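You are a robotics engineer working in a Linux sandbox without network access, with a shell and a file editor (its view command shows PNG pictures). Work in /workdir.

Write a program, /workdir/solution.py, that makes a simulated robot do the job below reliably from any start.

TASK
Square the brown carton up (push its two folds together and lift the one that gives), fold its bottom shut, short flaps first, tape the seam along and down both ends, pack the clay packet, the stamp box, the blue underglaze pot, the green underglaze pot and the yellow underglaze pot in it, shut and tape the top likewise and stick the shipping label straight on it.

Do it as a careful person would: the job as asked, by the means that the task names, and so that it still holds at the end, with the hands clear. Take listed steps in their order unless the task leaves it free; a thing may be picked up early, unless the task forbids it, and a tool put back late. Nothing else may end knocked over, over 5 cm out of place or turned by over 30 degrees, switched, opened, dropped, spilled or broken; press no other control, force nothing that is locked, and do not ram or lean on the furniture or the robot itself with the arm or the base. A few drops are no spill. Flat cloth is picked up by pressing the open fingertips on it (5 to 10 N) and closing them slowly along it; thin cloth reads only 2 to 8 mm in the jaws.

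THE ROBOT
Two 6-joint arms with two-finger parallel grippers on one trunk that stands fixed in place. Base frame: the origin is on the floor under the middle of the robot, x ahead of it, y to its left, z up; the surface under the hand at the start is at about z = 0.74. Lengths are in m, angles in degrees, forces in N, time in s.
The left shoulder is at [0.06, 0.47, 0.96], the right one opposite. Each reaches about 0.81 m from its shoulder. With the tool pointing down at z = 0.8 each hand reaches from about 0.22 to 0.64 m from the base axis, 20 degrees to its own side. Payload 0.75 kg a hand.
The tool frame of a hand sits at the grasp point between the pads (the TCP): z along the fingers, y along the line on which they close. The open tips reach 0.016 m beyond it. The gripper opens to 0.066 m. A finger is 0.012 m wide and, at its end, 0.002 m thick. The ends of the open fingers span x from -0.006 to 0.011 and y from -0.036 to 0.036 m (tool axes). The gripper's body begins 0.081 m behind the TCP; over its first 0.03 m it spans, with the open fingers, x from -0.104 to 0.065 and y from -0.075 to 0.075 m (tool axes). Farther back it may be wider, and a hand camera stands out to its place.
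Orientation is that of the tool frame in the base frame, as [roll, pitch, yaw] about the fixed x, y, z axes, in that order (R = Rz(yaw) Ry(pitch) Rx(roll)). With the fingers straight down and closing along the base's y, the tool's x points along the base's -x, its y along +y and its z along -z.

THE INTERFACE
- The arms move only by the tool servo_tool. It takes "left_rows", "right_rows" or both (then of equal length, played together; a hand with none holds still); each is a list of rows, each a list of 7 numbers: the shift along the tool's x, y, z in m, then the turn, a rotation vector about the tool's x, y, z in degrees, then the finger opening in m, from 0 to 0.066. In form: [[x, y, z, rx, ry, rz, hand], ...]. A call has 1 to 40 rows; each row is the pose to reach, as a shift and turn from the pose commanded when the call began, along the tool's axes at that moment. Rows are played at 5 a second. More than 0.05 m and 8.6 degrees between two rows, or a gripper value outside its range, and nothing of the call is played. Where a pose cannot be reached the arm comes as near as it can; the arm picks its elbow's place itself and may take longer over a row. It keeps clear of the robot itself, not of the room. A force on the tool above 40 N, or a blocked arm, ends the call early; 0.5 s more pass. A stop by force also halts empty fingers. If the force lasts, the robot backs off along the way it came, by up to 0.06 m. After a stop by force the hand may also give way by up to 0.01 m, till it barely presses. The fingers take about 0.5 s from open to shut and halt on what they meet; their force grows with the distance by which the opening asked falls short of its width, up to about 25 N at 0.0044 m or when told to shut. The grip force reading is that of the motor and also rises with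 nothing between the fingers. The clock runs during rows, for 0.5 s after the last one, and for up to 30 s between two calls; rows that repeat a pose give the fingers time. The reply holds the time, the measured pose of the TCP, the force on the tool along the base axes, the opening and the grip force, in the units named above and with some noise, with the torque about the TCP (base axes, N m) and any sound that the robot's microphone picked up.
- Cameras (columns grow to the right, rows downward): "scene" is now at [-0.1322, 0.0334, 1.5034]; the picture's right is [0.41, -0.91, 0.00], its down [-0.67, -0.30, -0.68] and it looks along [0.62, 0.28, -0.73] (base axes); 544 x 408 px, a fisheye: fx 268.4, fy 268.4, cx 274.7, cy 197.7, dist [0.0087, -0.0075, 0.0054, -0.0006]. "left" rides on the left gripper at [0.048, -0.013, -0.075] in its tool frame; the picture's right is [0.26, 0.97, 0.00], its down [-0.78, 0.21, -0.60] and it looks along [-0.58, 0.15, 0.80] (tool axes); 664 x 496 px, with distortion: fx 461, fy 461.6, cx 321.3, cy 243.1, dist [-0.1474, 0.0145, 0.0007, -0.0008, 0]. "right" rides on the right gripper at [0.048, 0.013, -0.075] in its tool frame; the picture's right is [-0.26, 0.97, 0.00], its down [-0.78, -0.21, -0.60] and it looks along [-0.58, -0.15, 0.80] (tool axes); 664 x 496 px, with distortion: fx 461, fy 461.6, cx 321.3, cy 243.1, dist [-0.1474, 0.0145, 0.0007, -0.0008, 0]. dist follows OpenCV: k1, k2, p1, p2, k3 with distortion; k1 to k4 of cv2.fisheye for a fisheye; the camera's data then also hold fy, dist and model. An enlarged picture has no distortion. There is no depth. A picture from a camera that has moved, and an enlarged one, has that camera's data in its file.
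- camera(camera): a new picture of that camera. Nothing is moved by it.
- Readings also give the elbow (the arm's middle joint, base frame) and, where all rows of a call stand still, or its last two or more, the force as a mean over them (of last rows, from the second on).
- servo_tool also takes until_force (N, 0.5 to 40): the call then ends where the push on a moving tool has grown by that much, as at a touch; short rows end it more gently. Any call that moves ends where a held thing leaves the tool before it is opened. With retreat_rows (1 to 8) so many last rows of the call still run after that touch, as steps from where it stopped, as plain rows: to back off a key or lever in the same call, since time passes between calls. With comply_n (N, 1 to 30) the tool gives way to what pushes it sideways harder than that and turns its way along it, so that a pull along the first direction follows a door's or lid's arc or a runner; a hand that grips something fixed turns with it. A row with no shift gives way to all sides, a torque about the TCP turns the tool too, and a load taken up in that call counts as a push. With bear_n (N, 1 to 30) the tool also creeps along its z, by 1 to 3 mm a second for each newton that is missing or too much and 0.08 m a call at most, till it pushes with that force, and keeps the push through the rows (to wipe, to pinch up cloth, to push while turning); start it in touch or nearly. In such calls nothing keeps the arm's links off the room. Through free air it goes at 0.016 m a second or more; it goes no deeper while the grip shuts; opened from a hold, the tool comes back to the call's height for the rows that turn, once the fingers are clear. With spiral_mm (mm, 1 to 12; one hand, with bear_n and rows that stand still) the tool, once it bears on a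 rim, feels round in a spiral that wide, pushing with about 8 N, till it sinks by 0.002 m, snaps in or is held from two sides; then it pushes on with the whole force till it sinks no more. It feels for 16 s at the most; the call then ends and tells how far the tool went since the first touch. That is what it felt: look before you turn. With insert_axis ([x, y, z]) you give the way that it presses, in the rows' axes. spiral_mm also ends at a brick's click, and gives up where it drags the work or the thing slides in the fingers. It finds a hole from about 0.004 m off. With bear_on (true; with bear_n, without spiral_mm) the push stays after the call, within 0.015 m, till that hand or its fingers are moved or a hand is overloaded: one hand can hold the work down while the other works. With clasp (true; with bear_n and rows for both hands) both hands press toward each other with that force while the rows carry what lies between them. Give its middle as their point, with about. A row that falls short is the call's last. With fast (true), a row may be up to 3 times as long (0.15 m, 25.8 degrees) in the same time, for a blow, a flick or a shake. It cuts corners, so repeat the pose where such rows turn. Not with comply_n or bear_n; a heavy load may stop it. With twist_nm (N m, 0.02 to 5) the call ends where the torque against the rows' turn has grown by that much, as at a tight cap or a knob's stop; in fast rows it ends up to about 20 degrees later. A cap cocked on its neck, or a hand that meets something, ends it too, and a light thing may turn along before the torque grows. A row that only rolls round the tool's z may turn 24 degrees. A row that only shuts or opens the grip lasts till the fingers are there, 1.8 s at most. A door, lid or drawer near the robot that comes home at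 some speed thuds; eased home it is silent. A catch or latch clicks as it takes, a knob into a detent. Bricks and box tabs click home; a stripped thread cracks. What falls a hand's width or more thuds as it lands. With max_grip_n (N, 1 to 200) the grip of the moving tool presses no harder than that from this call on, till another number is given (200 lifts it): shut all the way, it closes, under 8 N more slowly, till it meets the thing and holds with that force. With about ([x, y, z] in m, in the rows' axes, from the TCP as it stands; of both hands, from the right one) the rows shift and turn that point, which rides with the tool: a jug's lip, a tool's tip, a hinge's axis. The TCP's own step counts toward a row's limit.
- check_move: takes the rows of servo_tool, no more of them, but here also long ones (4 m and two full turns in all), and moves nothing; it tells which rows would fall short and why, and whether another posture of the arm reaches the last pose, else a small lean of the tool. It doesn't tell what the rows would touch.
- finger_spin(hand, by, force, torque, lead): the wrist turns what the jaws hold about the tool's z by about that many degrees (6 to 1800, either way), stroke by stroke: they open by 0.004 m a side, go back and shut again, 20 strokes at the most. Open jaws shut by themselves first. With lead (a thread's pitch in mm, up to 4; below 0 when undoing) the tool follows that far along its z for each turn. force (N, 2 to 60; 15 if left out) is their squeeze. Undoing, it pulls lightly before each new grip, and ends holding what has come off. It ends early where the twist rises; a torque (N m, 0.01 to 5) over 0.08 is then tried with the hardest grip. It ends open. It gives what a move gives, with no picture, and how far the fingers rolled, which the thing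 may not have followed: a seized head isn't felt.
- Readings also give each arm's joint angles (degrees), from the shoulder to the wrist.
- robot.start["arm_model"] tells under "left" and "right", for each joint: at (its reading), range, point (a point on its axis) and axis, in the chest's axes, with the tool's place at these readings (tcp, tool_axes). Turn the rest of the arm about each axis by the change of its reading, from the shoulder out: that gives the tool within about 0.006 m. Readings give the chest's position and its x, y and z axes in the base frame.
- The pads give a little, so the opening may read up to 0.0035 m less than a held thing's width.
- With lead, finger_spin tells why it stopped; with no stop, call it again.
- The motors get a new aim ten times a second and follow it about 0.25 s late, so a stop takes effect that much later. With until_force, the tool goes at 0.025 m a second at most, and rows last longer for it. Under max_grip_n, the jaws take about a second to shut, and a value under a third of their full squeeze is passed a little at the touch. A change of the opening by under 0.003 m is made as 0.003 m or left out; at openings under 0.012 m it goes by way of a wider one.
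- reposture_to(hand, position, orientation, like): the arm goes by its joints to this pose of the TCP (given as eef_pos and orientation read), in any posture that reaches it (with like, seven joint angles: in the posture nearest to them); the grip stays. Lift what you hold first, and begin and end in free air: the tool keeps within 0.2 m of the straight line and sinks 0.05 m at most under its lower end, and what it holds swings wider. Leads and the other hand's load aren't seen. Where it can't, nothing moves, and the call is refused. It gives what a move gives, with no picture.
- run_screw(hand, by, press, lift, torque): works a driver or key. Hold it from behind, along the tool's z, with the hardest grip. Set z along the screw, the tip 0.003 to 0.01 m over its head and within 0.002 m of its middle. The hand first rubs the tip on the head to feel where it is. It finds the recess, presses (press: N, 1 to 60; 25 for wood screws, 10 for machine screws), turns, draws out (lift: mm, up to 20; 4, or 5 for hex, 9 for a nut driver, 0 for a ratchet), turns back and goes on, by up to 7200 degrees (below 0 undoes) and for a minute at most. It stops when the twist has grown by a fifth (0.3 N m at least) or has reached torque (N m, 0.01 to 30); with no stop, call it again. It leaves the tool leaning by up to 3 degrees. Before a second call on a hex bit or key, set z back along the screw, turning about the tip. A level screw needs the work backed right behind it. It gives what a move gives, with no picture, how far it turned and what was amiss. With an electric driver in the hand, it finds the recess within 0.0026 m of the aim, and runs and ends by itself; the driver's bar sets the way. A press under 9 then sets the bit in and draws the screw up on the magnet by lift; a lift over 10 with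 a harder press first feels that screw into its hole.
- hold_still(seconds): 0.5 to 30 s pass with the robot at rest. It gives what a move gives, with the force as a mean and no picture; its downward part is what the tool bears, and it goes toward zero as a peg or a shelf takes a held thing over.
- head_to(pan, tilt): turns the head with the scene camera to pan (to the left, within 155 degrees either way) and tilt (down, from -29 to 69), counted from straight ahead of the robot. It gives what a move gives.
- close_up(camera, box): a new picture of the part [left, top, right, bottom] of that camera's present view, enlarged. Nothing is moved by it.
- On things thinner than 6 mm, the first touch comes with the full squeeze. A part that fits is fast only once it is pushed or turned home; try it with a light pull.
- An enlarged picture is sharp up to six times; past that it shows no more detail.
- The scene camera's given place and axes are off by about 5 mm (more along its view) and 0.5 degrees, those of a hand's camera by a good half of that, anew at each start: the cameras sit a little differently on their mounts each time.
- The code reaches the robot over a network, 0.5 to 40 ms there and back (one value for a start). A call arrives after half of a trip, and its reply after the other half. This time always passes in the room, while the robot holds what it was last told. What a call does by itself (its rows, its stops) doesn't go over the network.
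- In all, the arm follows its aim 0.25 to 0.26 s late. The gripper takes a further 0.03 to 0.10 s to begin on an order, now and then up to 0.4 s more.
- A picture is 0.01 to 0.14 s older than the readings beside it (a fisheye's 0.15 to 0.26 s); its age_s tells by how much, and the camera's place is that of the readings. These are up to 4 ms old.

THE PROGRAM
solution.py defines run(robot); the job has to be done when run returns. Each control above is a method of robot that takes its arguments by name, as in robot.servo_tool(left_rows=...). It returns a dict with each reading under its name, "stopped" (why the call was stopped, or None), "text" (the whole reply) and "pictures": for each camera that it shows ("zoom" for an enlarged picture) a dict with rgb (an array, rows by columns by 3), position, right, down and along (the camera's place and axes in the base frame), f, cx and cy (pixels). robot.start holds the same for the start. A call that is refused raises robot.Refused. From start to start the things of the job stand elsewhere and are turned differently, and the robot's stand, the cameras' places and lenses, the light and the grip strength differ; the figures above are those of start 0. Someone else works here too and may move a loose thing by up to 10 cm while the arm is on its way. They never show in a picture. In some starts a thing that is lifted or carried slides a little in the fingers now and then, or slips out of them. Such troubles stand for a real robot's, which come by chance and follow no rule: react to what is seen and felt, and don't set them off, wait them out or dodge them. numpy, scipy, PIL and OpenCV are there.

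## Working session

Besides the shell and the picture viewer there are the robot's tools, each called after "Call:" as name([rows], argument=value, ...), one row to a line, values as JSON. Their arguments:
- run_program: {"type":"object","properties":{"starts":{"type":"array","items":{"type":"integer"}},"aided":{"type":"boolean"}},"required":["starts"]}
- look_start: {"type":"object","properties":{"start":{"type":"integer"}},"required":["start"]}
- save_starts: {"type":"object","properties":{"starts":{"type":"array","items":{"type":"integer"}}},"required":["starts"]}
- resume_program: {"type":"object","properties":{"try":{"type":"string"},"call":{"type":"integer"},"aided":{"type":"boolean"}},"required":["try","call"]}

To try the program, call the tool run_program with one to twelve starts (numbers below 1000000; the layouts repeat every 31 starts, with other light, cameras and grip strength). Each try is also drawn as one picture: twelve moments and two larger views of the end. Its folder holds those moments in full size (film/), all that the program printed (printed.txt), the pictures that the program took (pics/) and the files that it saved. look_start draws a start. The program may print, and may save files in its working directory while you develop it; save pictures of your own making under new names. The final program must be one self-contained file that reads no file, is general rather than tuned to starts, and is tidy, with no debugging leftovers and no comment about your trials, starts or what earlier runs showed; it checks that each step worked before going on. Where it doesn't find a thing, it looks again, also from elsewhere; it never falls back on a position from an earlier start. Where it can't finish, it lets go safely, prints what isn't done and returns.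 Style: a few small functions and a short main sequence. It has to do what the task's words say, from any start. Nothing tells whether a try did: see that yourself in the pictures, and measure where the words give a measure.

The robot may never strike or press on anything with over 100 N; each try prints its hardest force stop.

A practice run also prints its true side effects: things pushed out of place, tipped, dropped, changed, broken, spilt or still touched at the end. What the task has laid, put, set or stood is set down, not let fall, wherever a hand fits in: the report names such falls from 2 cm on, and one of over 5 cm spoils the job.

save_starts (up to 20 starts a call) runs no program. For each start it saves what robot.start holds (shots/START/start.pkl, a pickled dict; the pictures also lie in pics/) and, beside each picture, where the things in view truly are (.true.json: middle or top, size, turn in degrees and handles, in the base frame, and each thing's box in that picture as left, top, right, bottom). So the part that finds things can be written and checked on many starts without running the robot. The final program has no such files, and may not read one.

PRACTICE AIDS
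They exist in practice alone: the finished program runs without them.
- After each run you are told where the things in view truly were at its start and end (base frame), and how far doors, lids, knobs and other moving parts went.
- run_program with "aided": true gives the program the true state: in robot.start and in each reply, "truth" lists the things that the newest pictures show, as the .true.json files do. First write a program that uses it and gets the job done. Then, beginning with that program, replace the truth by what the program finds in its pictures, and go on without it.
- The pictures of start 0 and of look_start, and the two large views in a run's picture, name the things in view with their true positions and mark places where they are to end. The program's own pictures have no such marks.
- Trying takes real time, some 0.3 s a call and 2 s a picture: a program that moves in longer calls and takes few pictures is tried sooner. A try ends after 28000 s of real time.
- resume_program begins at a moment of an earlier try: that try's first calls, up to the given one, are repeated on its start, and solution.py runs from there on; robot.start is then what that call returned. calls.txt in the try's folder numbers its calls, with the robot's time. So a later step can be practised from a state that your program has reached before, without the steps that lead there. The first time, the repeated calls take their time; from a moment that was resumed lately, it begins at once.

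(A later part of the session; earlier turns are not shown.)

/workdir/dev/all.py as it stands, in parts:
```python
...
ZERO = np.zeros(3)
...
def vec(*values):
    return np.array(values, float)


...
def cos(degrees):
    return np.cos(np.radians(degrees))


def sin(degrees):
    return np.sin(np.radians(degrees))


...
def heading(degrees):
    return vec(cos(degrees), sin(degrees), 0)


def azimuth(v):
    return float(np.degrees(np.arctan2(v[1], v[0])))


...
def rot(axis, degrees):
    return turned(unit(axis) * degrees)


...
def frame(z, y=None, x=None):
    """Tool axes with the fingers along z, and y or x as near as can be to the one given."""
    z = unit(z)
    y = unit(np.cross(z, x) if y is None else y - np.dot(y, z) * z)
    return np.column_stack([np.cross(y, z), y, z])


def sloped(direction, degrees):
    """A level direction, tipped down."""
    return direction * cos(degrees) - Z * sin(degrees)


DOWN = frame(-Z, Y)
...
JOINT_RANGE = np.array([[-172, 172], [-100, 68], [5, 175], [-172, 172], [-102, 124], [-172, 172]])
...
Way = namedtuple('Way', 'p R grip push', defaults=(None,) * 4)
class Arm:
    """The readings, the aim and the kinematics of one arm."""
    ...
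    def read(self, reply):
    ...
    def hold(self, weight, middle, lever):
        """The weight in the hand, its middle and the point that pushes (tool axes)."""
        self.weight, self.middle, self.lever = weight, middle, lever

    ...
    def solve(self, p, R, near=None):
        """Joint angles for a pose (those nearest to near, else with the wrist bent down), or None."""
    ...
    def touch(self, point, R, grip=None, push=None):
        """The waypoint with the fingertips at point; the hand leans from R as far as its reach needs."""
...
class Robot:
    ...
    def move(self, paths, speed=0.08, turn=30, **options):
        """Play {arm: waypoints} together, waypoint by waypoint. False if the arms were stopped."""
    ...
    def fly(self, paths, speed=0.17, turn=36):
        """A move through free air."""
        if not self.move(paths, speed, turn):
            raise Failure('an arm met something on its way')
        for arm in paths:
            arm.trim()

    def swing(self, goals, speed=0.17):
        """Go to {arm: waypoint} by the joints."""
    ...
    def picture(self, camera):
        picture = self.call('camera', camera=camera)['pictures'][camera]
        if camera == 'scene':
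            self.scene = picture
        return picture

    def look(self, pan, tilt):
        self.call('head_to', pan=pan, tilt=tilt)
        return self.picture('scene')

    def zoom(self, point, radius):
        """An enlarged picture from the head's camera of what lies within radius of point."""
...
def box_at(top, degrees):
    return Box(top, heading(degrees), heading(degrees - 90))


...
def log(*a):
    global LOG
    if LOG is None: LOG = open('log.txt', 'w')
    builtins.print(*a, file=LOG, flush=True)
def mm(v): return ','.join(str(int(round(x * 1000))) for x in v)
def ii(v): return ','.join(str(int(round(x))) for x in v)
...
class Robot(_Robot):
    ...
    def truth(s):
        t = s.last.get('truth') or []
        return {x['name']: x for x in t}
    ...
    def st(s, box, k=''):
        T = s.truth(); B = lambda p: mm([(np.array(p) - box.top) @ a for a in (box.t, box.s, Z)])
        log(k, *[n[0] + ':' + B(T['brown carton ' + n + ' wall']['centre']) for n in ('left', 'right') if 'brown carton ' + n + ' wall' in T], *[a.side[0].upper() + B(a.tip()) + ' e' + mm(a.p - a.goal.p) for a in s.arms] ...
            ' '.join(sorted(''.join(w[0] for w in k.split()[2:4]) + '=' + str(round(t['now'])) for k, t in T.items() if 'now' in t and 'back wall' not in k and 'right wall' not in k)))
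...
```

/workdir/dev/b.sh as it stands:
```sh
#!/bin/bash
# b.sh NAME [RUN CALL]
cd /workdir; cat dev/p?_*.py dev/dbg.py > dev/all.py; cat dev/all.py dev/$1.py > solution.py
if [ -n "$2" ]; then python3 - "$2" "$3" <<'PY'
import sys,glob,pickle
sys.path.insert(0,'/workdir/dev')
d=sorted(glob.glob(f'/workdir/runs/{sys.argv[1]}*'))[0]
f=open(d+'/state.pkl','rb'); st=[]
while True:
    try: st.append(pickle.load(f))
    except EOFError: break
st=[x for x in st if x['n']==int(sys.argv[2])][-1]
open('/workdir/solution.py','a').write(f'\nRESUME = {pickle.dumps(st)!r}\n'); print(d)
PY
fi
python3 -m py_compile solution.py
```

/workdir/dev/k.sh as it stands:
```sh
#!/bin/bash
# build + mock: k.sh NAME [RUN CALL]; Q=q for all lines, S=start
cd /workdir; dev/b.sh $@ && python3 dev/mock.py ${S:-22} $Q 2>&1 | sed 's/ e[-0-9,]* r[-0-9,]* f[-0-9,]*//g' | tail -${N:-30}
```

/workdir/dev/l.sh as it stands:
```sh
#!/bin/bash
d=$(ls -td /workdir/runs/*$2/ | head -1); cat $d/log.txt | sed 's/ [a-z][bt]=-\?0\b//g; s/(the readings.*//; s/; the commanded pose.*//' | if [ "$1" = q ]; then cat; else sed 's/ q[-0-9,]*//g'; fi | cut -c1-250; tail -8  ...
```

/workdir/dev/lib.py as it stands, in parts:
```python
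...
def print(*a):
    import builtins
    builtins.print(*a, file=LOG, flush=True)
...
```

View /workdir/tmp/m.png

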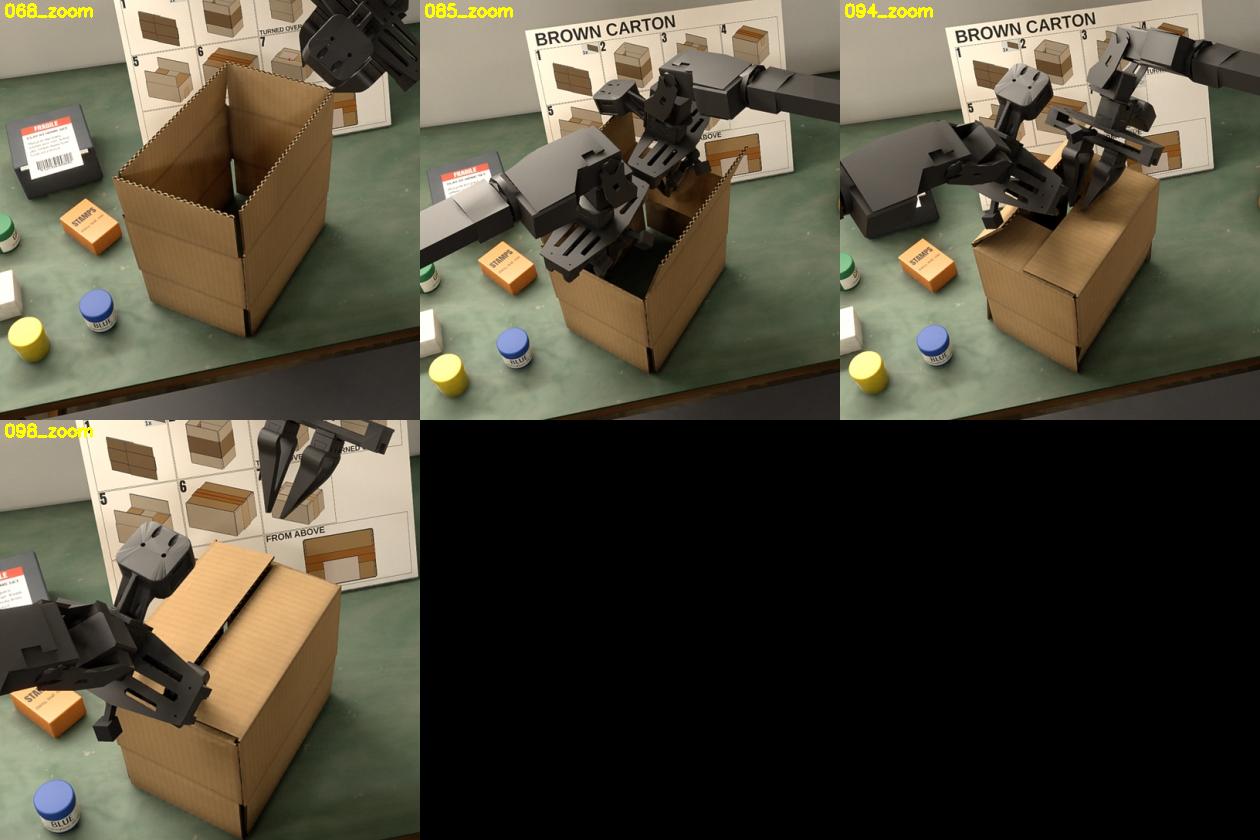

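```bash
cd /workdir
cat > dev/gunlib.py <<'E'
ROLLER=vec(.235,-.033,0)
Tg=(vec(.04,0,-.004),rot(Y,-36)@DOWN)
def gw(box,t,z,be,push=ZERO,s=0):
    T=box.t; gx=-(cos(be)*T+sin(be)*Z); gy=-sin(be)*T+cos(be)*Z; G=np.column_stack([gx,gy,np.cross(gx,gy)])
    return Way(box.top+T*t+Z*z+box.s*s+G@(Tg[0]-ROLLER),G@Tg[1],0,push)
def tp(b):
    for k,t in b.truth().items():
        if 'tape' in k: log('   G',k,{x:v for x,v in t.items() if x not in('name','box','size','picture')})
E
cat dev/gunlib.py > dev/e10.py; cat >> dev/e10.py <<'E'
def main(b):
    L,R=b.arms; b.look(-12,48); box=box_at(vec(.402,-.073,.929),141); b.mem['box']=tuple(box); t=box.t
    H=vec(.363,-.481,.769); G=rot(Z,-7); p=H+G@vec(.04,0,-.004); R0=G@DOWN; b.quiet=True
    b.swing({R:Way(p+Z*.25,R0,.05)}); b.fly({R:Way(p+Z*.04)}); b.fly({R:Way(p)},.06); b.move({R:[Way(grip=0)]*4})
    R.hold(4.5,Tg[1].T@(vec(.11,.01,0)-Tg[0]),Tg[1].T@(ROLLER-Tg[0]))
    b.move({R:Way(p+Z*.2)},.06); b.quiet=False
    b.fly({R:[Way(p+Z*.3),gw(box,-.2,.03,100)]}); b.zoom(box.top-t*.15+Z*.08,.2); tp(b)
    b.fly({R:gw(box,-.15,-.045,110)},.06); b.picture('right'); tp(b)
    b.move({R:gw(box,-.126,-.045,110,t*4)},.03); b.picture('right'); b.picture('scene'); tp(b); b.st(box)
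    b.move({R:[gw(box,-.126,0,110,t*4),gw(box,-.122,.010,105,t*2-Z*2),gw(box,-.112,.014,95,-Z*4),gw(box,-.07,.014,80,-Z*5)]},.04); b.zoom(box.top-t*.08+Z*.03,.12); b.st(box); tp(b)
    b.move({R:gw(box,0,.014,80,-Z*5)},.04); b.zoom(box.top-t*.05+Z*.03,.14); b.st(box); tp(b)
E
Q=q dev/k.sh e10 042 76
```

```text
/workdir/runs/042_start22
84 R p612,-235,1162 w0 q12,24,53,41,63,140 |
86 R p597,-230,1054 w0 q11,24,74,55,56,129 |
88 R p565,-193,1064 w0 q16,20,79,56,53,131 |
91 R p454,-113,1138 w0 q41,2,89,4,36,162 |
   ! no IK 93 right 4 428,-89,1141 d 0.472
   ! wrist right min q5 35 step 174
93 R p399,-71,1138 w0 q52,1,90,170,-36,1 |
```

```bash
cd /workdir; cat > tmp/gs.py <<'E'
import sys,pickle,json,glob; sys.path.insert(0,'/workdir/dev')
from all import *
import all as M
M.JOINT_RANGE[[3,5]]=[-400,400]
st=pickle.load(open('/workdir/shots/22/start.pkl','rb')); A=Arm('right',st)
ROLLER=vec(.235,-.033,0)
def gw(r,T,be,Tg):
    gx=-(cos(be)*T+sin(be)*Z); gy=-sin(be)*T+cos(be)*Z; G=np.column_stack([gx,gy,np.cross(gx,gy)])
    return r+G@(Tg[0]-ROLLER),G@Tg[1]
Tg=(vec(.04,0,-.004),rot(Y,-36)@DOWN)
for az,c in ((135,(.4,-.06)),(141,(.4,-.07)),(150,(.4,-.08)),(150,(.44,-.12))):
  for top in (.927,.85):
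    T=heading(az); C=vec(*c,top); print(az,c,top)
    for be in(110,90,75,60,45,30):
        row=[]
        for t,z in((-.126,-.045),(-.11,.014),(-.05,.014),(0,.014),(.05,.014),(.11,.014),(.126,-.045)):
            p,R=gw(C+T*t+Z*z,T,be,Tg); q=A.solve(p,R); row.append('     -      ' if q is None else f'{q[3]:4.0f}{q[4]:4.0f}{q[5]%360:4.0f}')
        print(f'{be:4}','|'.join(row))
o=[]
for i in range(31):
    for f in sorted(glob.glob(f'/workdir/shots/{i}/pics/*.true.json')):
        T=json.load(open(f)); T=T if isinstance(T,list) else T.get('things',T)
        g=[t for t in T if 'gun' in t['name']]
        if g: g=g[0]; h=g['handles'][0]; h=h if isinstance(h,list) else h.get('at',h.get('centre')); o.append(f"{i}:{h[0]:.2f},{h[1]:.2f},{g['yaw']:.0f}"); break
print(' '.join(o))
E
python3 tmp/gs.py
```

```text
135 (0.4, -0.06) 0.927
 110   55  45 131|  47  49 143|  44  43 148|  39  38 156|  31  33 166|  19  29 182|  23  18 178
  90   28  29 145|  19  38 157|   7  36 171|  -4  35 184| -14  37 197| -24  40 210| -33  32 222
  75  -13  23 178| -13  35 177| -25  38 192| -32  42 202| -38  46 209| -42  53 215| -49  47 227
  60  -55  29 211| -45  38 199| -50  45 207| -52  51 211| -53  57 213| -54  64 214| -59  60 224
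  45  -78  41 226| -67  46 212| -67  54 214| -66  60 214| -65  66 213| -64  73 209| -66  71 218
  30  -91  54 232| -83  56 219| -79  63 217| -77  68 214| -75  74 210| -73  81 202| -74  80 209
135 (0.4, -0.06) 0.85
 110   68  38 113|  58  41 127|  58  34 131|  55  28 137|  49  22 146|  34  16 166|  68   7 131
  90   47  18 124|  28  25 146|  11  22 166|  -6  21 187| -21  23 206| -34  28 222| -51  22 242
  75  -32  10 197| -21  21 186| -37  25 206| -44  30 217| -49  36 224| -51  43 229| -61  39 243
  60  -82  24 241| -62  29 219| -63  37 224| -63  43 227| -62  49 228| -61  56 228| -66  54 238
  45  -94  40 247| -81  43 231| -77  50 230| -74  56 229| -71  61 226| -68  68 222| -71  67 230
  30 -100  55 246| -92  56 234| -86  61 230| -82  66 227| -78  71 222| -75  77 214| -76  77 219
141 (0.4, -0.07) 0.927
 110   55  52 128|  49  57 139|  48  50 142|  45  44 146|  41  39 153|  32  33 165|  41  23 155
  90   37  35 133|  28  43 145|  19  38 156|  10  36 168|  -1  35 181| -14  37 197| -23  27 208
  75    6  23 154|   1  34 160| -13  34 177| -23  37 190| -31  40 200| -38  46 210| -47  40 223
  60  -47  22 199| -36  32 187| -45  38 199| -49  44 206| -52  49 211| -54  57 214| -60  53 225
  45  -82  33 226| -67  38 209| -68  46 213| -67  53 214| -67  59 215| -65  66 214| -69  64 223
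  30  -98  47 236| -87  49 221| -83  56 220| -80  62 218| -78  67 215| -75  74 211| -77  73 219
141 (0.4, -0.07) 0.85
 110   65  46 114|  58  48 125|  59  41 126|  58  35 129|  57  29 134|  50  22 145|  78  15 117
  90   54  25 113|  38  30 132|  29  25 145|  16  22 161|  -2  21 182| -21  23 206| -43  15 229
  75   16   9 144|   2  19 160| -21  20 186| -35  24 203| -44  29 216| -49  36 225| -63  32 242
  60  -86  16 240| -56  22 210| -62  29 220| -64  36 224| -64  42 227| -63  49 229| -70  47 241
  45 -103  34 251| -86  35 232| -81  43 232| -78  49 231| -75  55 230| -71  61 227| -75  60 236
  30 -109  50 252| -99  50 239| -92  56 235| -87  61 232| -83  65 228| -79  71 223| -80  71 229
150 (0.4, -0.08) 0.927
 110   54  63 128|  50  68 137|  51  60 136|  50  54 138|  48  48 141|  45  42 147|  54  32 136
  90   44  44 122|  37  51 133|  32  45 139|  26  40 147|  18  37 158|   5  35 174|   2  23 177
  75   29  28 126|  19  37 138|   8  34 152|  -4  33 166| -16  34 181| -28  38 196| -40  30 211
  60  -15  14 162| -14  25 160| -30  29 180| -40  33 193| -47  39 202| -52  46 210| -62  42 224
  45  -88  21 226| -63  26 201| -67  34 208| -68  42 212| -69  49 215| -68  56 216| -74  55 228
  30 -111  38 243| -95  38 225| -90  46 223| -86  53 222| -83  59 221| -79  65 219| -83  66 228
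150 (0.4, -0.08) 0.85
 110   61  56 116|  56  59 124|  58  52 123|  59  46 123|  60  40 125|  60  33 129|  77  27 110
  90   56  35 106|  46  40 119|  43  33 125|  38  28 133|  28  24 146|   9  20 170|   6   9 174
  75   51  17 102|  30  24 126|  13  19 146|  -6  18 169| -26  20 192| -41  26 212| -63  21 237
  60  -95   4 242| -30  12 177| -53  18 205| -61  24 216| -64  31 223| -65  39 228| -77  38 245
  45 -122  24 263| -95  23 235| -89  31 234| -85  38 234| -81  45 233| -77  52 232| -83  52 244
  30 -125  44 262|-112  41 247|-103  48 242| -96  53 239| -91  58 236| -85  64 232| -88  65 240
150 (0.44, -0.12) 0.927
 110   53  71 130|  51  76 139|  51  67 135|  52  61 134|  51  55 136|  49  48 140|  58  40 128
  90   46  50 118|  40  57 128|  38  50 131|  34  45 136|  28  40 144|  18  36 158|  20  25 155
  75   38  33 114|  28  41 126|  20  36 137|  10  33 149|  -2  32 164| -17  34 183| -29  25 197
  60   15  15 127|   4  25 139| -15  25 161| -29  28 179| -40  33 193| -49  40 204| -62  36 221
  45  -93  12 227| -54  18 189| -64  26 202| -68  34 209| -69  41 213| -69  50 216| -78  49 230
  30 -122  32 251|-102  30 228| -95  39 226| -91  46 224| -87  53 223| -83  60 222| -87  61 233
150 (0.44, -0.12) 0.85
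 110   58  63 118|  55  66 126|  57  59 122|  59  53 121|  60  47 121|  61  40 123|  75  34 107
  90   56  42 103|  48  46 115|  47  39 117|  45  34 122|  40  28 130|  28  23 146|  44  12 131
  75   57  24  93|  40  29 112|  31  23 124|  17  19 142|  -4  18 166| -28  20 195| -59  14 228
  60   90   4  52|  10  11 133| -32  11 180| -53  17 205| -62  23 217| -66  32 225| -83  31 246
  45 -140  19 277|-105  15 241| -96  24 237| -91  31 236| -86  38 235| -82  46 235| -90  47 249
  30 -137  41 269|-123  35 254|-112  42 248|-104  48 244| -97  53 241| -90  59 237| -94  61 247
```

```bash
cd /workdir
cat > dev/gunlib.py <<'E'
ROLLER=vec(.235,-.033,0); NOSE=vec(.247,0,-.029)
Tg=(vec(.035,0,-.002),frame(sloped(X,54),x=X))
def hg(point,at,G,grip=0,push=None): return Way(at+G@(Tg[0]-point),G@Tg[1],grip,push)
def gw(box,t,z,be,push=ZERO,s=0):
    T=box.t; gx=-(cos(be)*T+sin(be)*Z); gy=-sin(be)*T+cos(be)*Z; G=np.column_stack([gx,gy,np.cross(gx,gy)])
    return hg(ROLLER,box.top+T*t+Z*z+box.s*s,G,0,push)
def tp(b):
    for k,t in b.truth().items():
        if 'tape' in k: log('   G',k,{x:v for x,v in t.items() if x not in('name','box','size','picture')})
def take(b,H,yaw,box):
    R=b.right; nose=lambda y:H+rot(Z,y)@NOSE
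    ok=lambda w:R.solve(w.p,w.R) is not None and R.solve(w.p,w.R)[4]>0
    yaw=next(y for y in yaw+np.array(sorted(range(-20,21),key=abs)) if all(ok(hg(NOSE,nose(y),rot(Z,y)@rot(Y,a))) for a in(0,25,55)))
    G=rot(Z,yaw); w=hg(ZERO,H,G,.05); log('yaw',yaw,ii(R.solve(w.p,w.R)))
    b.swing({R:w._replace(p=w.p+Z*.22)}); b.fly({R:w._replace(p=w.p+Z*.04)}); b.fly({R:w},.06); b.move({R:[Way(grip=0)]*4})
    b.move({R:[hg(NOSE,nose(yaw),G@rot(Y,a),0,Z*1.5) for a in(15,30,45,55)]}); tp(b)
    R.hold(4.5,Tg[1].T@(vec(.11,.01,0)-Tg[0]),Tg[1].T@(ROLLER-Tg[0]))
    end=azimuth(box.t)+90-(360 if R.q[5]<0 else 0); p=R.goal.p+Z*.1; p2=vec(.47,-.33,1.08)
    b.fly({R:[Way(p,push=ZERO)]+[hg(Tg[0],p+(p2-p)*k,rot(Z,yaw+(end-yaw)*k)@rot(Y,55)) for k in np.linspace(0,1,7)[1:]]})
E
cat dev/gunlib.py > dev/e10.py; cat >> dev/e10.py <<'E'
def main(b):
    L,R=b.arms; b.look(-12,48); box=box_at(vec(.402,-.073,.929),141); b.mem['box']=tuple(box); t=box.t
    take(b,vec(.363,-.481,.769),-7,box)
    b.fly({R:gw(box,-.2,.0,100)}); b.zoom(box.top-t*.17+Z*.1,.2); tp(b)
    b.fly({R:gw(box,-.15,-.045,110)},.06); tp(b)
    b.move({R:gw(box,-.126,-.045,110,t*4)},.03); b.picture('left'); b.picture('scene'); tp(b); b.st(box)
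    b.move({R:[gw(box,-.126,0,110,t*4),gw(box,-.122,.010,105,t*2-Z*2),gw(box,-.112,.014,95,-Z*4),gw(box,-.07,.014,85,-Z*5)]},.04); b.zoom(box.top-t*.08+Z*.03,.12); b.st(box); tp(b)
    b.move({R:gw(box,-.02,.014,85,-Z*5)},.04); b.zoom(box.top-t*.05+Z*.03,.14); b.st(box); tp(b)
E
Q=q dev/k.sh e10 042 76; grep yaw tmp/log.txt
```

```text
/workdir/runs/042_start22
79 R p395,-492,991 w50 q3,-22,134,-20,35,-149 |
   ! jump 80 right 4 3,-4,146,-70,12,-94 3,2,147,-110,12,-54
   ! wrist right min q5 12 step 40
80 R p394,-490,803 w50 q3,10,148,-136,16,-27 |
81 R p402,-490,769 w50 q3,20,147,-152,24,-10 |
82 R p398,-491,767 w0 q3,20,147,-152,24,-10 |
   ! jump 83 right 2 1,12,142,-104,8,-61 0,10,139,-42,10,-124
   ! wrist right min q5 8 step 62
83 R p506,-521,931 w0 q-7,26,82,2,84,-172 |
84 R p466,-326,1090 w0 q14,3,83,12,78,-38 |
85 R p614,-239,1122 w0 q11,24,61,44,59,-46 |
87 R p596,-231,1055 w0 q11,24,74,54,56,-50 |
88 R p565,-195,1068 w0 q15,20,78,55,54,-48 |
91 R p465,-125,1142 w0 q37,3,87,14,39,-24 |
93 R p426,-94,1142 w0 q45,1,89,4,37,-12 |
yaw -16 3,20,147,-152,24,-10
```

```bash
cd /workdir; python3 - <<'E'
s=open('dev/gunlib.py').read()
a=s.index("    ok=lambda"); b=s.index("    R.hold(")
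s=s[:a]+'''    def up(y,a,g=0): return hg(NOSE,nose(y),rot(Z,y)@rot(Y,a),g)._replace(R=rot(Z,y)@rot(Y,max(a,36))@Tg[1])
    ok=lambda w:R.solve(w.p,w.R) is not None and R.solve(w.p,w.R)[4]>0
    yaw=next(y for y in yaw+np.array(sorted(range(-20,21),key=abs)) if all(ok(up(y,a)) for a in(0,36,55)))
    w=up(yaw,0,.05); log('yaw',yaw,ii(R.solve(w.p,w.R)))
    b.swing({R:w._replace(p=w.p+Z*.22)}); b.fly({R:w._replace(p=w.p+Z*.04)}); b.fly({R:w},.06); b.move({R:[Way(grip=0)]*7},max_grip_n=12)
    b.move({R:[up(yaw,a)._replace(push=Z*2.5) for a in(12,24,36)]},.06); b.move({R:[Way()]*4},max_grip_n=200); tp(b)
    b.move({R:up(yaw,55)}); tp(b)
'''+s[b:]
open('dev/gunlib.py','w').write(s)
E
Q=q dev/k.sh e10 042 76; grep yaw tmp/log.txt
```

```text
/workdir/runs/042_start22
79 R p395,-492,991 w50 q3,-22,134,-20,35,-149 |
   ! jump 80 right 4 3,-4,146,-70,12,-94 3,2,147,-110,12,-54
   ! wrist right min q5 12 step 40
80 R p394,-490,803 w50 q3,10,148,-136,16,-27 |
81 R p402,-490,769 w50 q3,20,147,-152,24,-10 |
82 R p398,-491,767 w0 q3,20,147,-152,24,-10 |
   ! jump 83 right 2 1,12,142,-104,8,-61 0,10,139,-42,10,-124
   ! wrist right min q5 8 step 62
83 R p506,-521,931 w0 q-7,26,82,2,84,-172 |
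84 R p466,-326,1090 w0 q14,3,83,12,78,-38 |
85 R p614,-239,1122 w0 q11,24,61,44,59,-46 |
87 R p596,-231,1055 w0 q11,24,74,54,56,-50 |
88 R p565,-195,1068 w0 q15,20,78,55,54,-48 |
91 R p465,-125,1142 w0 q37,3,87,14,39,-24 |
93 R p426,-94,1142 w0 q45,1,89,4,37,-12 |
yaw -16 3,20,147,-152,24,-10
```

```bash
cd /workdir; cat > dev/x10.py <<'E'
def main(b):
    L,R=b.arms; b.look(-12,48); box=box_at(vec(.402,-.073,.929),141); b.mem['box']=tuple(box); t=box.t
    take(b,vec(.363,-.481,.769),-7,box)
    b.fly({R:gw(box,-.2,.0,100)}); b.zoom(box.top-t*.17+Z*.1,.2); tp(b)
    b.fly({R:gw(box,-.15,-.045,110)},.06); tp(b)
    b.move({R:gw(box,-.126,-.045,110,t*4)},.03); b.picture('left'); b.picture('scene'); tp(b); b.st(box)
    b.move({R:[gw(box,-.126,0,110,t*4),gw(box,-.122,.010,105,t*2-Z*2),gw(box,-.112,.014,95,-Z*4),gw(box,-.07,.014,85,-Z*5)]},.04); b.zoom(box.top-t*.08+Z*.03,.12); b.st(box); tp(b)
    b.move({R:gw(box,-.02,.014,85,-Z*5)},.04); b.zoom(box.top-t*.05+Z*.03,.14); b.st(box); tp(b)
E
cat dev/gunlib.py dev/x10.py > dev/e10.py; Q=q dev/k.sh e10 042 76; grep yaw tmp/log.txt
```

```text
/workdir/runs/042_start22
79 R p395,-492,991 w50 q-4,-3,107,0,75,-168 |
80 R p394,-490,802 w50 q-3,17,123,0,41,-168 |
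81 R p396,-490,766 w50 q-3,22,124,0,34,-168 |
82 R p397,-491,767 w0 q-4,22,124,0,34,-168 |
83 R p456,-507,892 w0 q-5,14,105,0,60,-169 |
84 R p456,-507,892 w0 q-5,14,105,0,60,-169 |
85 R p508,-522,935 w0 q-8,34,66,3,98,-172 |
86 R p469,-328,1093 w0 q14,3,83,11,77,-38 |
87 R p614,-240,1123 w0 q11,24,61,44,59,-46 |
89 R p596,-231,1055 w0 q11,24,74,54,56,-50 |
90 R p565,-195,1068 w0 q15,20,78,55,54,-48 |
93 R p465,-125,1142 w0 q37,3,87,14,39,-24 |
95 R p426,-94,1142 w0 q45,1,89,4,37,-12 |
yaw -16 -4,22,124,0,34,-168
```

Call:
resume_program(try="runs/042_start22", call=76, aided=true)

```text
start 22: the program ran to its end; ended at 183 s after 20 calls; force stops 0; side effects: carton back bottom is still touched; carton front bottom is still touched; tape gun is still touched; picture: runs/043_start22/film.png
truly, at the start (base frame, m): brown carton middle [0.429, -0.042, 0.742], turned -90.0 degrees; clay packet middle [0.393, 0.279, 0.759], turned 7.0 degrees; brown carton inside top [0.38, -0.042, 0.818], turned -90.0 degrees; stamp box middle [0.492, 0.137, 0.756], turned -51.0 degrees; blue underglaze pot middle [0.34, 0.128, 0.763], turned -78.0 degrees; green underglaze pot middle [0.501, 0.263, 0.763], turned 10.0 degrees; yellow underglaze pot middle [0.318, 0.215, 0.763], turned 116.0 degrees; shipping label middle [0.613, 0.182, 0.815], turned -79.0 degrees; brown carton left bottom flap middle [0.339, -0.007, 0.748], turned to 0.0 degrees (shut 90.0, open 0.0); brown carton front bottom flap middle [0.335, -0.042, 0.742], turned to 0.0 degrees (shut 90.0, open 0.0); label feeder middle [0.639, 0.186, 0.777], turned -79.0 degrees; brown carton left wall middle [0.429, -0.007, 0.748], turned to 2.0 degrees (shut 90.0, open 0.0); brown carton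 back bottom flap middle [0.335, -0.192, 0.751], turned to 0.0 degrees (shut 90.0, open 0.0); brown carton left top flap middle [0.519, -0.007, 0.748], turned to 0.0 degrees (shut 90.0, open 0.0); brown carton back wall middle [0.429, -0.192, 0.751], turned to 178.0 degrees (shut 90.0, open 0.0); middle mould piece middle [0.5, 0.579, 0.779], turned -85.0 degrees
truly, at the end (base frame, m): brown carton middle [0.343, -0.137, 0.875], turned -43.0 degrees; clay packet middle [0.393, 0.279, 0.759], turned 7.0 degrees; brown carton inside top [0.394, -0.08, 0.925], turned -43.0 degrees; stamp box middle [0.492, 0.137, 0.756], turned -51.0 degrees; blue underglaze pot middle [0.34, 0.128, 0.763], turned -78.0 degrees; yellow underglaze pot middle [0.318, 0.215, 0.763], turned 116.0 degrees; shipping label middle [0.613, 0.182, 0.815], turned -79.0 degrees; brown carton left bottom flap middle [0.339, -0.027, 0.921], turned to 94.2 degrees (shut 90.0, open 0.0); brown carton left wall middle [0.312, -0.003, 0.871], turned to 91.8 degrees (shut 90.0, open 0.0); brown carton back bottom flap middle [0.417, -0.048, 0.934], turned to 85.8 degrees (shut 90.0, open 0.0); red tape gun middle [0.481, -0.147, 1.094], turned -39.0 degrees; brown carton front bottom flap middle [0.367, -0.108, 0.93], turned to 90.5 degrees (shut 90.0, open 0.0); brown carton back wall middle [0.444, -0.022, 0.875], turned to 88.2 degrees (shut 90.0, open 0.0); brown carton right bottom flap middle [0.445, -0.13, 0.927], turned to 94.3 degrees (shut 90.0, open 0.0); brown carton left top flap middle [0.315, -0.005, 0.781], turned to 0.1 degrees (shut 90.0, open 0.0); brown carton back top flap middle [0.449, -0.022, 0.782], turned to -3.4 degrees (shut 90.0, open 0.0)
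truly, parts that move: brown carton left bottom flap turns from 90 (shut) to 0 (open) degrees: 0 at the start, -1.3 to 156.3 on the way, 94.2 at the end; brown carton front bottom flap turns from 90 (shut) to 0 (open) degrees: 0 at the start, -40 to 90.5 on the way, 90.5 at the end; brown carton left wall turns from 90 (shut) to 0 (open) degrees: 2 at the start, 2 to 96.4 on the way, 91.8 at the end; brown carton back bottom flap turns from 90 (shut) to 0 (open) degrees: 0 at the start, -14.4 to 85.9 on the way, 85.8 at the end; brown carton left top flap turns from 90 (shut) to 0 (open) degrees: 0 at the start, 0 to 0.1 on the way, 0.1 at the end; brown carton back wall turns from 90 (shut) to 0 (open) degrees: 178 at the start, 83.6 to 178 on the way, 88.2 at the end; brown carton right bottom flap turns from 90 (shut) to 0 (open) degrees: -0 at the start, -0 to 156.4 on the way, 94.3 at the end; brown carton right wall turns from 90 (shut) to 0 (open) degrees: 96.4 at the start, 87.4 to 96.4 on the way, 88.5 at the end
```

```bash
cd /workdir; dev/l.sh ; python3 dev/m.py - 2 540 zoom left
```

```text
yaw -16 -4,22,124,0,34,-168
79 R p394,-489,985 e-3,2,-2 r1,0,0 f5,0,1 w50 |
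80 R p397,-492,808 e0,-1,1 r0,0,0 f1,0,2 w50 |
81 R p396,-492,767 e-1,-1,0 r0,0,0 f0,0,2 w50 |
82 R p395,-490,766 e-1,0,-1 r0,0,0 f-1,0,2 w25 |
83 R p448,-505,884 e-3,1,-2 r0,0,0 f-4,1,-3 w22 |
84 R p449,-505,885 e-2,1,-1 r0,0,0 f-5,1,-3 w22 |
   G red tape gun {'centre': [0.508, -0.504, 0.851], 'yaw': -15.0, 'tilt': 36, 'foot_top_z': [0.735, 0.967], 'handles': [[0.431, -0.502, 0.906]]}
85 R p503,-521,929 e-1,1,0 r0,-1,0 f-5,0,-2 w22 |
   G red tape gun {'centre': [0.55, -0.515, 0.877], 'yaw': -13.0, 'tilt': 54, 'foot_top_z': [0.734, 1.021], 'handles': [[0.491, -0.519, 0.952]]}
86 R p470,-327,1078 e0,3,-3 r0,0,0 f7,1,-2 w22 |
87 R p609,-241,1120 e-2,-1,0 r-1,0,0 f-8,-1,-7 w22 |
   G red tape gun {'centre': [0.614, -0.251, 1.061], 'yaw': 116.0, 'tilt': 94, 'foot_top_z': [0.898, 1.225], 'handles': [[0.608, -0.255, 1.156]]}
89 R p598,-227,1063 e1,1,2 r0,0,0 f0,0,-1 w22 |
   G red tape gun {'centre': [0.595, -0.23, 1.003], 'yaw': 126.0, 'tilt': 95, 'foot_top_z': [0.835, 1.17], 'handles': [[0.602, -0.246, 1.096]]}
90 R p579,-212,1054 e1,1,-7 r0,2,-1 f10,0,-5 w22 |
   G red tape gun {'centre': [0.575, -0.215, 0.994], 'yaw': 128.0, 'tilt': 94, 'foot_top_z': [0.827, 1.161], 'handles': [[0.584, -0.23, 1.088]]}
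 l:110,0,-58 L79,19,5 e8,5,-1 R-222,17,116 e1,1,-7 bb=85 bt=-2 fb=90 lb=94 lw=89 rb=94
   ! 93 heard: rip
93 R p486,-142,1136 e16,-17,-9 r-3,-1,-1 f10,-1,0 w23 |
 l:111,-1,-58 L80,18,5 e7,5,-1 R-110,12,197 e16,-17,-9 bb=85 bt=-2 fb=90 lb=94 lw=89 rb=94
   G red tape gun {'centre': [0.507, -0.166, 1.084], 'yaw': -25.0, 'tilt': 93, 'foot_top_z': [0.919, 1.249], 'handles': [[0.474, -0.146, 1.171]]}
95 R p456,-118,1141 e25,-24,-5 r-3,-3,-1 f10,-2,1 w26 |
 l:114,-2,-58 L81,16,5 e5,4,-1 R-72,12,202 e25,-24,-5 bb=86 bt=-3 fb=90 lb=94 lw=92 rb=94
   G red tape gun {'centre': [0.481, -0.147, 1.094], 'yaw': -39.0, 'tilt': 88, 'foot_top_z': [0.927, 1.26], 'handles': [[0.441, -0.117, 1.174]]}
/workdir/runs/043_start22 6
```

View /workdir/tmp/m.png

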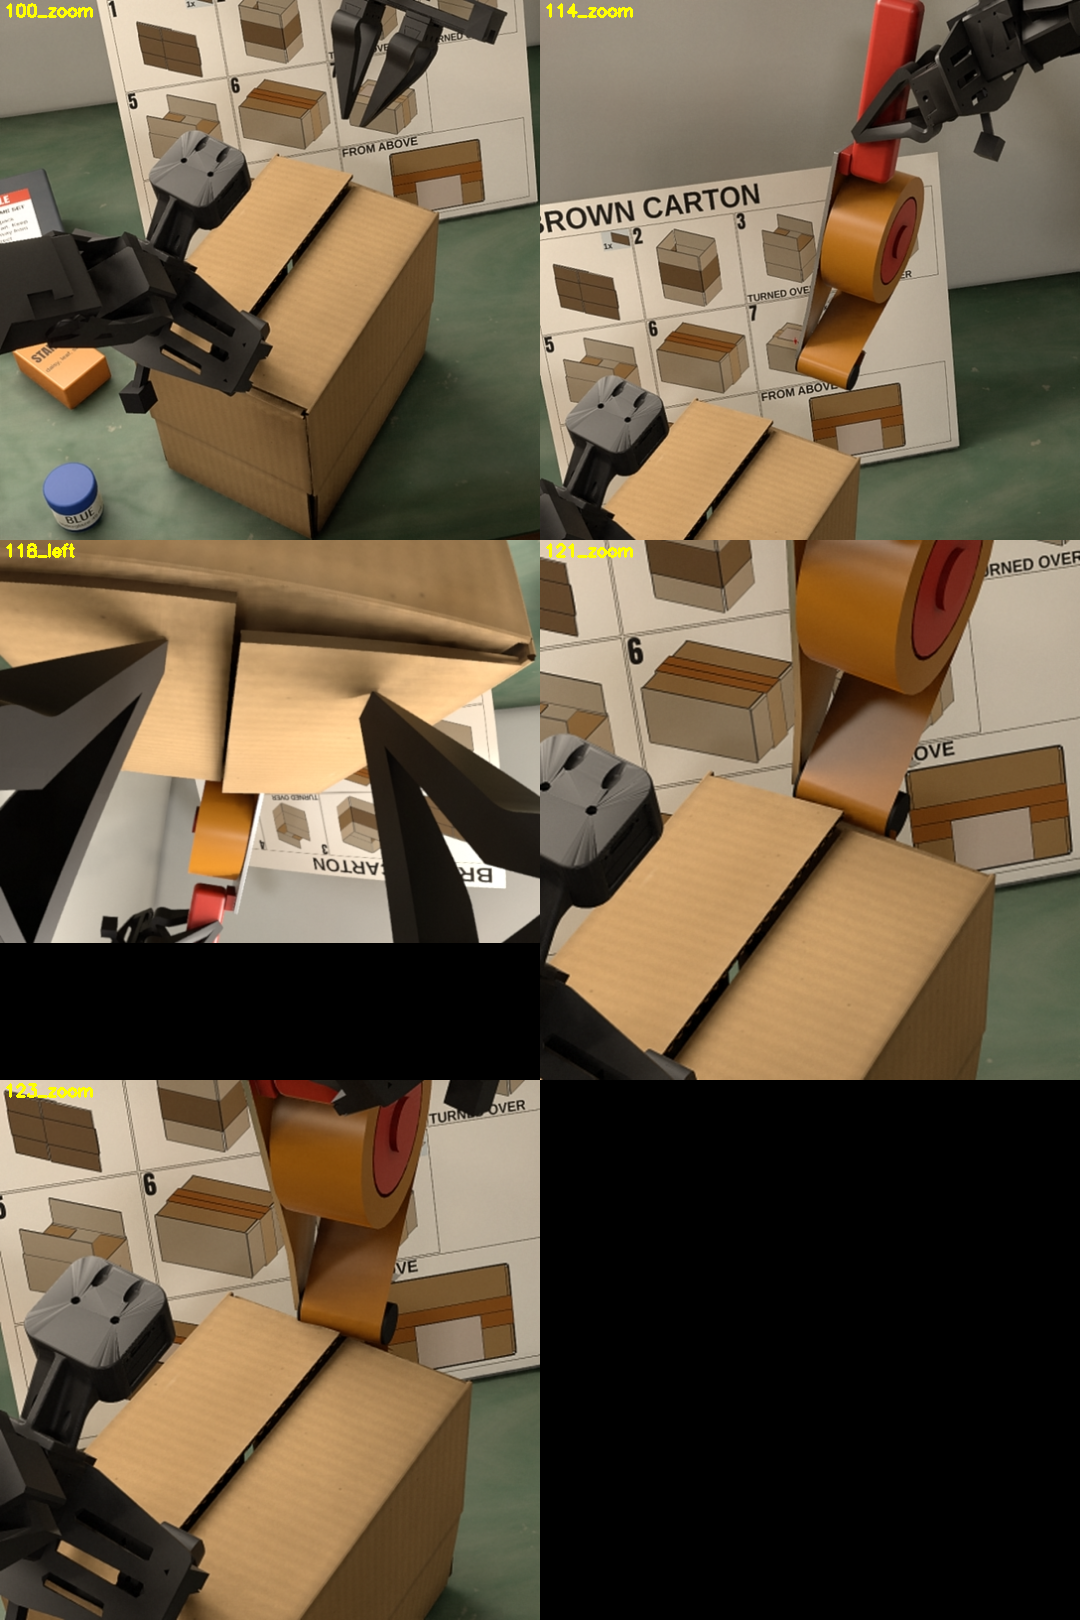

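```bash
cd /workdir
cat > dev/x10.py <<'E'
def main(b):
    L,R=b.arms; b.look(-12,48); box=box_at(vec(.398,-.076,.931),139); b.mem['box']=tuple(box); t=box.t
    def rep(k=''):
        g=b.truth().get('red tape gun'); b.st(box,k)
        if g: h=np.array(g['handles'][0]); log('    handle',mm([(h-box.top)@a for a in(box.t,box.s,Z)]),'foot',g['foot_top_z'][0],'w',R.width,'f',ii(R.force))
    b.quiet=True
    b.move({R:[gw(box,-.126,0,105,t*3),gw(box,-.126,.035,100,Z*2),gw(box,-.10,.04,90,t*2)]},.05); rep('over')
    b.move({R:[gw(box,-.085,.014,80,t*2-Z*3),gw(box,-.04,.014,80,t*2-Z*3)]},.05); rep('top'); b.zoom(box.top-t*.05+Z*.03,.14)
    b.move({R:gw(box,0,.014,80,t*2-Z*3)},.05); rep('mid')
    RL=frame(sloped(heading(-80),50),x=-X)
    b.fly({L:[Way(L.goal.p+Z*.03+t*.02,push=ZERO),Way(L.goal.p+Z*.05+t*.06+box.s*.12),L.touch(box.top+box.s*.2+Z*.05,RL,0)]}); rep('left off'); b.zoom(box.top,.17)
    b.move({R:gw(box,.09,.014,55,t*2-Z*3)},.05); rep('end'); b.zoom(box.top,.17)
    b.fly({L:L.touch(box.top-t*.02+Z*.04,RL)}); b.move({L:L.touch(box.top-t*.02+Z*.003,RL,0,-Z*12)},.04); rep('L')
    b.move({R:[gw(box,.115,.02,50,t*2),gw(box,.14,.005,42,t*2),gw(box,.14,-.04,40,-Z*2),gw(box,.126,-.05,40,-t*3)]},.04); rep('wall'); b.zoom(box.top+t*.11,.12)
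    for be in(52,62,72):
        b.move({R:gw(box,.126,-.05,be,-t*3)}); rep(be); b.zoom(box.top+t*.11,.12)
E
cat dev/gunlib.py dev/x10.py > dev/e10.py; dev/k.sh e10 043 92
```

```text
/workdir/runs/043_start22
```

Call:
resume_program(try="runs/043_start22", call=92, aided=true)

```text
start 22: the program ran to its end; ended at 205 s after 20 calls; force stops 0; side effects: carton front bottom is still touched; tape gun is still touched; picture: runs/044_start22/film.png
truly, at the start (base frame, m): brown carton middle [0.429, -0.042, 0.742], turned -90.0 degrees; clay packet middle [0.393, 0.279, 0.759], turned 7.0 degrees; brown carton inside top [0.38, -0.042, 0.818], turned -90.0 degrees; stamp box middle [0.492, 0.137, 0.756], turned -51.0 degrees; blue underglaze pot middle [0.34, 0.128, 0.763], turned -78.0 degrees; green underglaze pot middle [0.501, 0.263, 0.763], turned 10.0 degrees; yellow underglaze pot middle [0.318, 0.215, 0.763], turned 116.0 degrees; shipping label middle [0.613, 0.182, 0.815], turned -79.0 degrees; brown carton left bottom flap middle [0.339, -0.007, 0.748], turned to 0.0 degrees (shut 90.0, open 0.0); brown carton front bottom flap middle [0.335, -0.042, 0.742], turned to 0.0 degrees (shut 90.0, open 0.0); label feeder middle [0.639, 0.186, 0.777], turned -79.0 degrees; brown carton left wall middle [0.429, -0.007, 0.748], turned to 2.0 degrees (shut 90.0, open 0.0); brown carton back bottom flap middle [0.335, -0.192, 0.751], turned to 0.0 degrees (shut 90.0, open 0.0); brown carton left top flap middle [0.519, -0.007, 0.748], turned to 0.0 degrees (shut 90.0, open 0.0); brown carton back wall middle [0.429, -0.192, 0.751], turned to 178.0 degrees (shut 90.0, open 0.0); middle mould piece middle [0.5, 0.579, 0.779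], turned -85.0 degrees
truly, at the end (base frame, m): brown carton middle [0.345, -0.131, 0.871], turned -40.0 degrees; clay packet middle [0.393, 0.279, 0.759], turned 7.0 degrees; brown carton inside top [0.394, -0.072, 0.921], turned -40.0 degrees; stamp box middle [0.492, 0.137, 0.756], turned -51.0 degrees; blue underglaze pot middle [0.34, 0.128, 0.763], turned -78.0 degrees; green underglaze pot middle [0.501, 0.263, 0.763], turned 10.0 degrees; yellow underglaze pot middle [0.318, 0.215, 0.763], turned 116.0 degrees; shipping label middle [0.613, 0.182, 0.815], turned -79.0 degrees; brown carton front bottom flap middle [0.369, -0.102, 0.927], turned to 90.4 degrees (shut 90.0, open 0.0); brown carton back bottom flap middle [0.424, -0.047, 0.929], turned to 86.9 degrees (shut 90.0, open 0.0); brown carton right bottom flap middle [0.454, -0.12, 0.92], turned to 94.2 degrees (shut 90.0, open 0.0); brown carton left bottom flap middle [0.339, -0.028, 0.92], turned to 94.2 degrees (shut 90.0, open 0.0); red tape gun middle [0.272, 0.004, 1.038], turned -77.0 degrees; brown carton back wall middle [0.448, -0.017, 0.871], turned to 92.5 degrees (shut 90.0, open 0.0); brown carton right wall middle [0.483, -0.146, 0.871], turned to 87.5 degrees (shut 90.0, open 0.0); brown carton left wall middle [0.311, -0.002, 0.871], turned to 87.5 degrees (shut 90.0, open 0.0)
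truly, parts that move: brown carton left bottom flap turns from 90 (shut) to 0 (open) degrees: 0 at the start, 0 to 94.2 on the way, 94.2 at the end; brown carton front bottom flap turns from 90 (shut) to 0 (open) degrees: 0 at the start, 0 to 90.5 on the way, 90.4 at the end; brown carton left wall turns from 90 (shut) to 0 (open) degrees: 2 at the start, 2 to 88.6 on the way, 87.5 at the end; brown carton back bottom flap turns from 90 (shut) to 0 (open) degrees: 0 at the start, 0 to 89 on the way, 86.9 at the end; brown carton left top flap turns from 90 (shut) to 0 (open) degrees: 0 at the start, 0 to 0.1 on the way, 0.1 at the end; brown carton back wall turns from 90 (shut) to 0 (open) degrees: 178 at the start, 91.4 to 178 on the way, 92.5 at the end; brown carton right bottom flap turns from 90 (shut) to 0 (open) degrees: 94.3 at the start, 94.2 to 94.3 on the way, 94.2 at the end; brown carton right wall turns from 90 (shut) to 0 (open) degrees: 88.5 at the start, 87.4 to 88.6 on the way, 87.5 at the end
```

```bash
cd /workdir; dev/l.sh ; python3 dev/m.py - 4 400 zoom
```

```text
over l:109,1,-60 L79,21,3 e8,5,-1 R-124,18,227 e-5,8,-4 bb=85 fb=90 ft=4 lb=94 lw=89 rb=94
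    handle -126,-7,273 foot 0.953 w 0.0219 f 8,3,-2
top l:109,1,-60 L79,21,3 e8,5,-1 R-31,16,204 e-6,6,-3 bb=89 fb=90 ft=4 lb=94 lw=88 rb=94
    handle -24,-8,250 foot 0.928 w 0.0217 f 6,4,1
mid l:109,1,-60 L79,21,3 e8,5,-1 R9,14,206 e-7,5,-2 bb=88 bt=-2 fb=90 lb=94 lw=88 rb=94
    handle 18,-10,251 foot 0.929 w 0.0217 f -2,-4,-5
left off l:115,2,-60 r:-109,6,-60 L0,201,49 e0,1,-1 R10,15,209 e-7,6,1 bb=84 bt=-1 fb=85 lb=94 lw=87 rb=94
    handle 18,-9,253 foot 0.932 w 0.0217 f -1,-3,-2
   ! 101 heard: rip, rip, rip
end l:115,2,-60 r:-108,7,-60 L-1,200,49 e1,0,-1 R177,15,197 e-4,3,7 bb=86 fb=87 lb=94 lw=87 rb=94
    handle 203,-10,230 foot 0.927 w 0.0217 f 0,-6,0
L l:114,-1,-60 r:-109,3,-60 L-17,-6,0 e-6,-3,-3 R184,13,185 e-10,6,-4 bb=87 fb=90 ft=3 lb=94 lw=87 rb=94
    handle 211,1,221 foot 0.918 w 0.0217 f 0,-4,-5
wall l:114,-1,-60 r:-110,3,-60 L-18,-6,0 e-6,-3,-3 R246,19,88 e6,1,-10 bb=87 fb=90 ft=3 lb=94 lw=87 rb=94
    handle 282,7,113 foot 0.85 w 0.0219 f -2,11,-4
   ! 107 heard: snap
52 l:114,-1,-60 r:-110,3,-60 L-18,-6,0 e-6,-3,-3 R215,18,113 e4,1,-8 bb=87 fb=90 ft=3 lb=94 lw=88 rb=94
    handle 245,6,145 foot 0.853 w 0.0217 f -2,10,-3
62 l:114,-1,-60 r:-110,3,-60 L-18,-6,0 e-6,-3,-3 R188,17,133 e0,2,0 bb=87 fb=90 ft=3 lb=94 lw=88 rb=94
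    handle 212,4,170 foot 0.862 w 0.0217 f -3,9,-1
72 l:114,-1,-60 r:-110,3,-60 L-18,-6,0 e-6,-3,-3 R174,12,148 e-17,10,6 bb=87 fb=90 ft=3 lb=94 lw=88 rb=94
    handle 192,-4,189 foot 0.871 w 0.0217 f -5,10,1
/workdir/runs/044_start22 8
```

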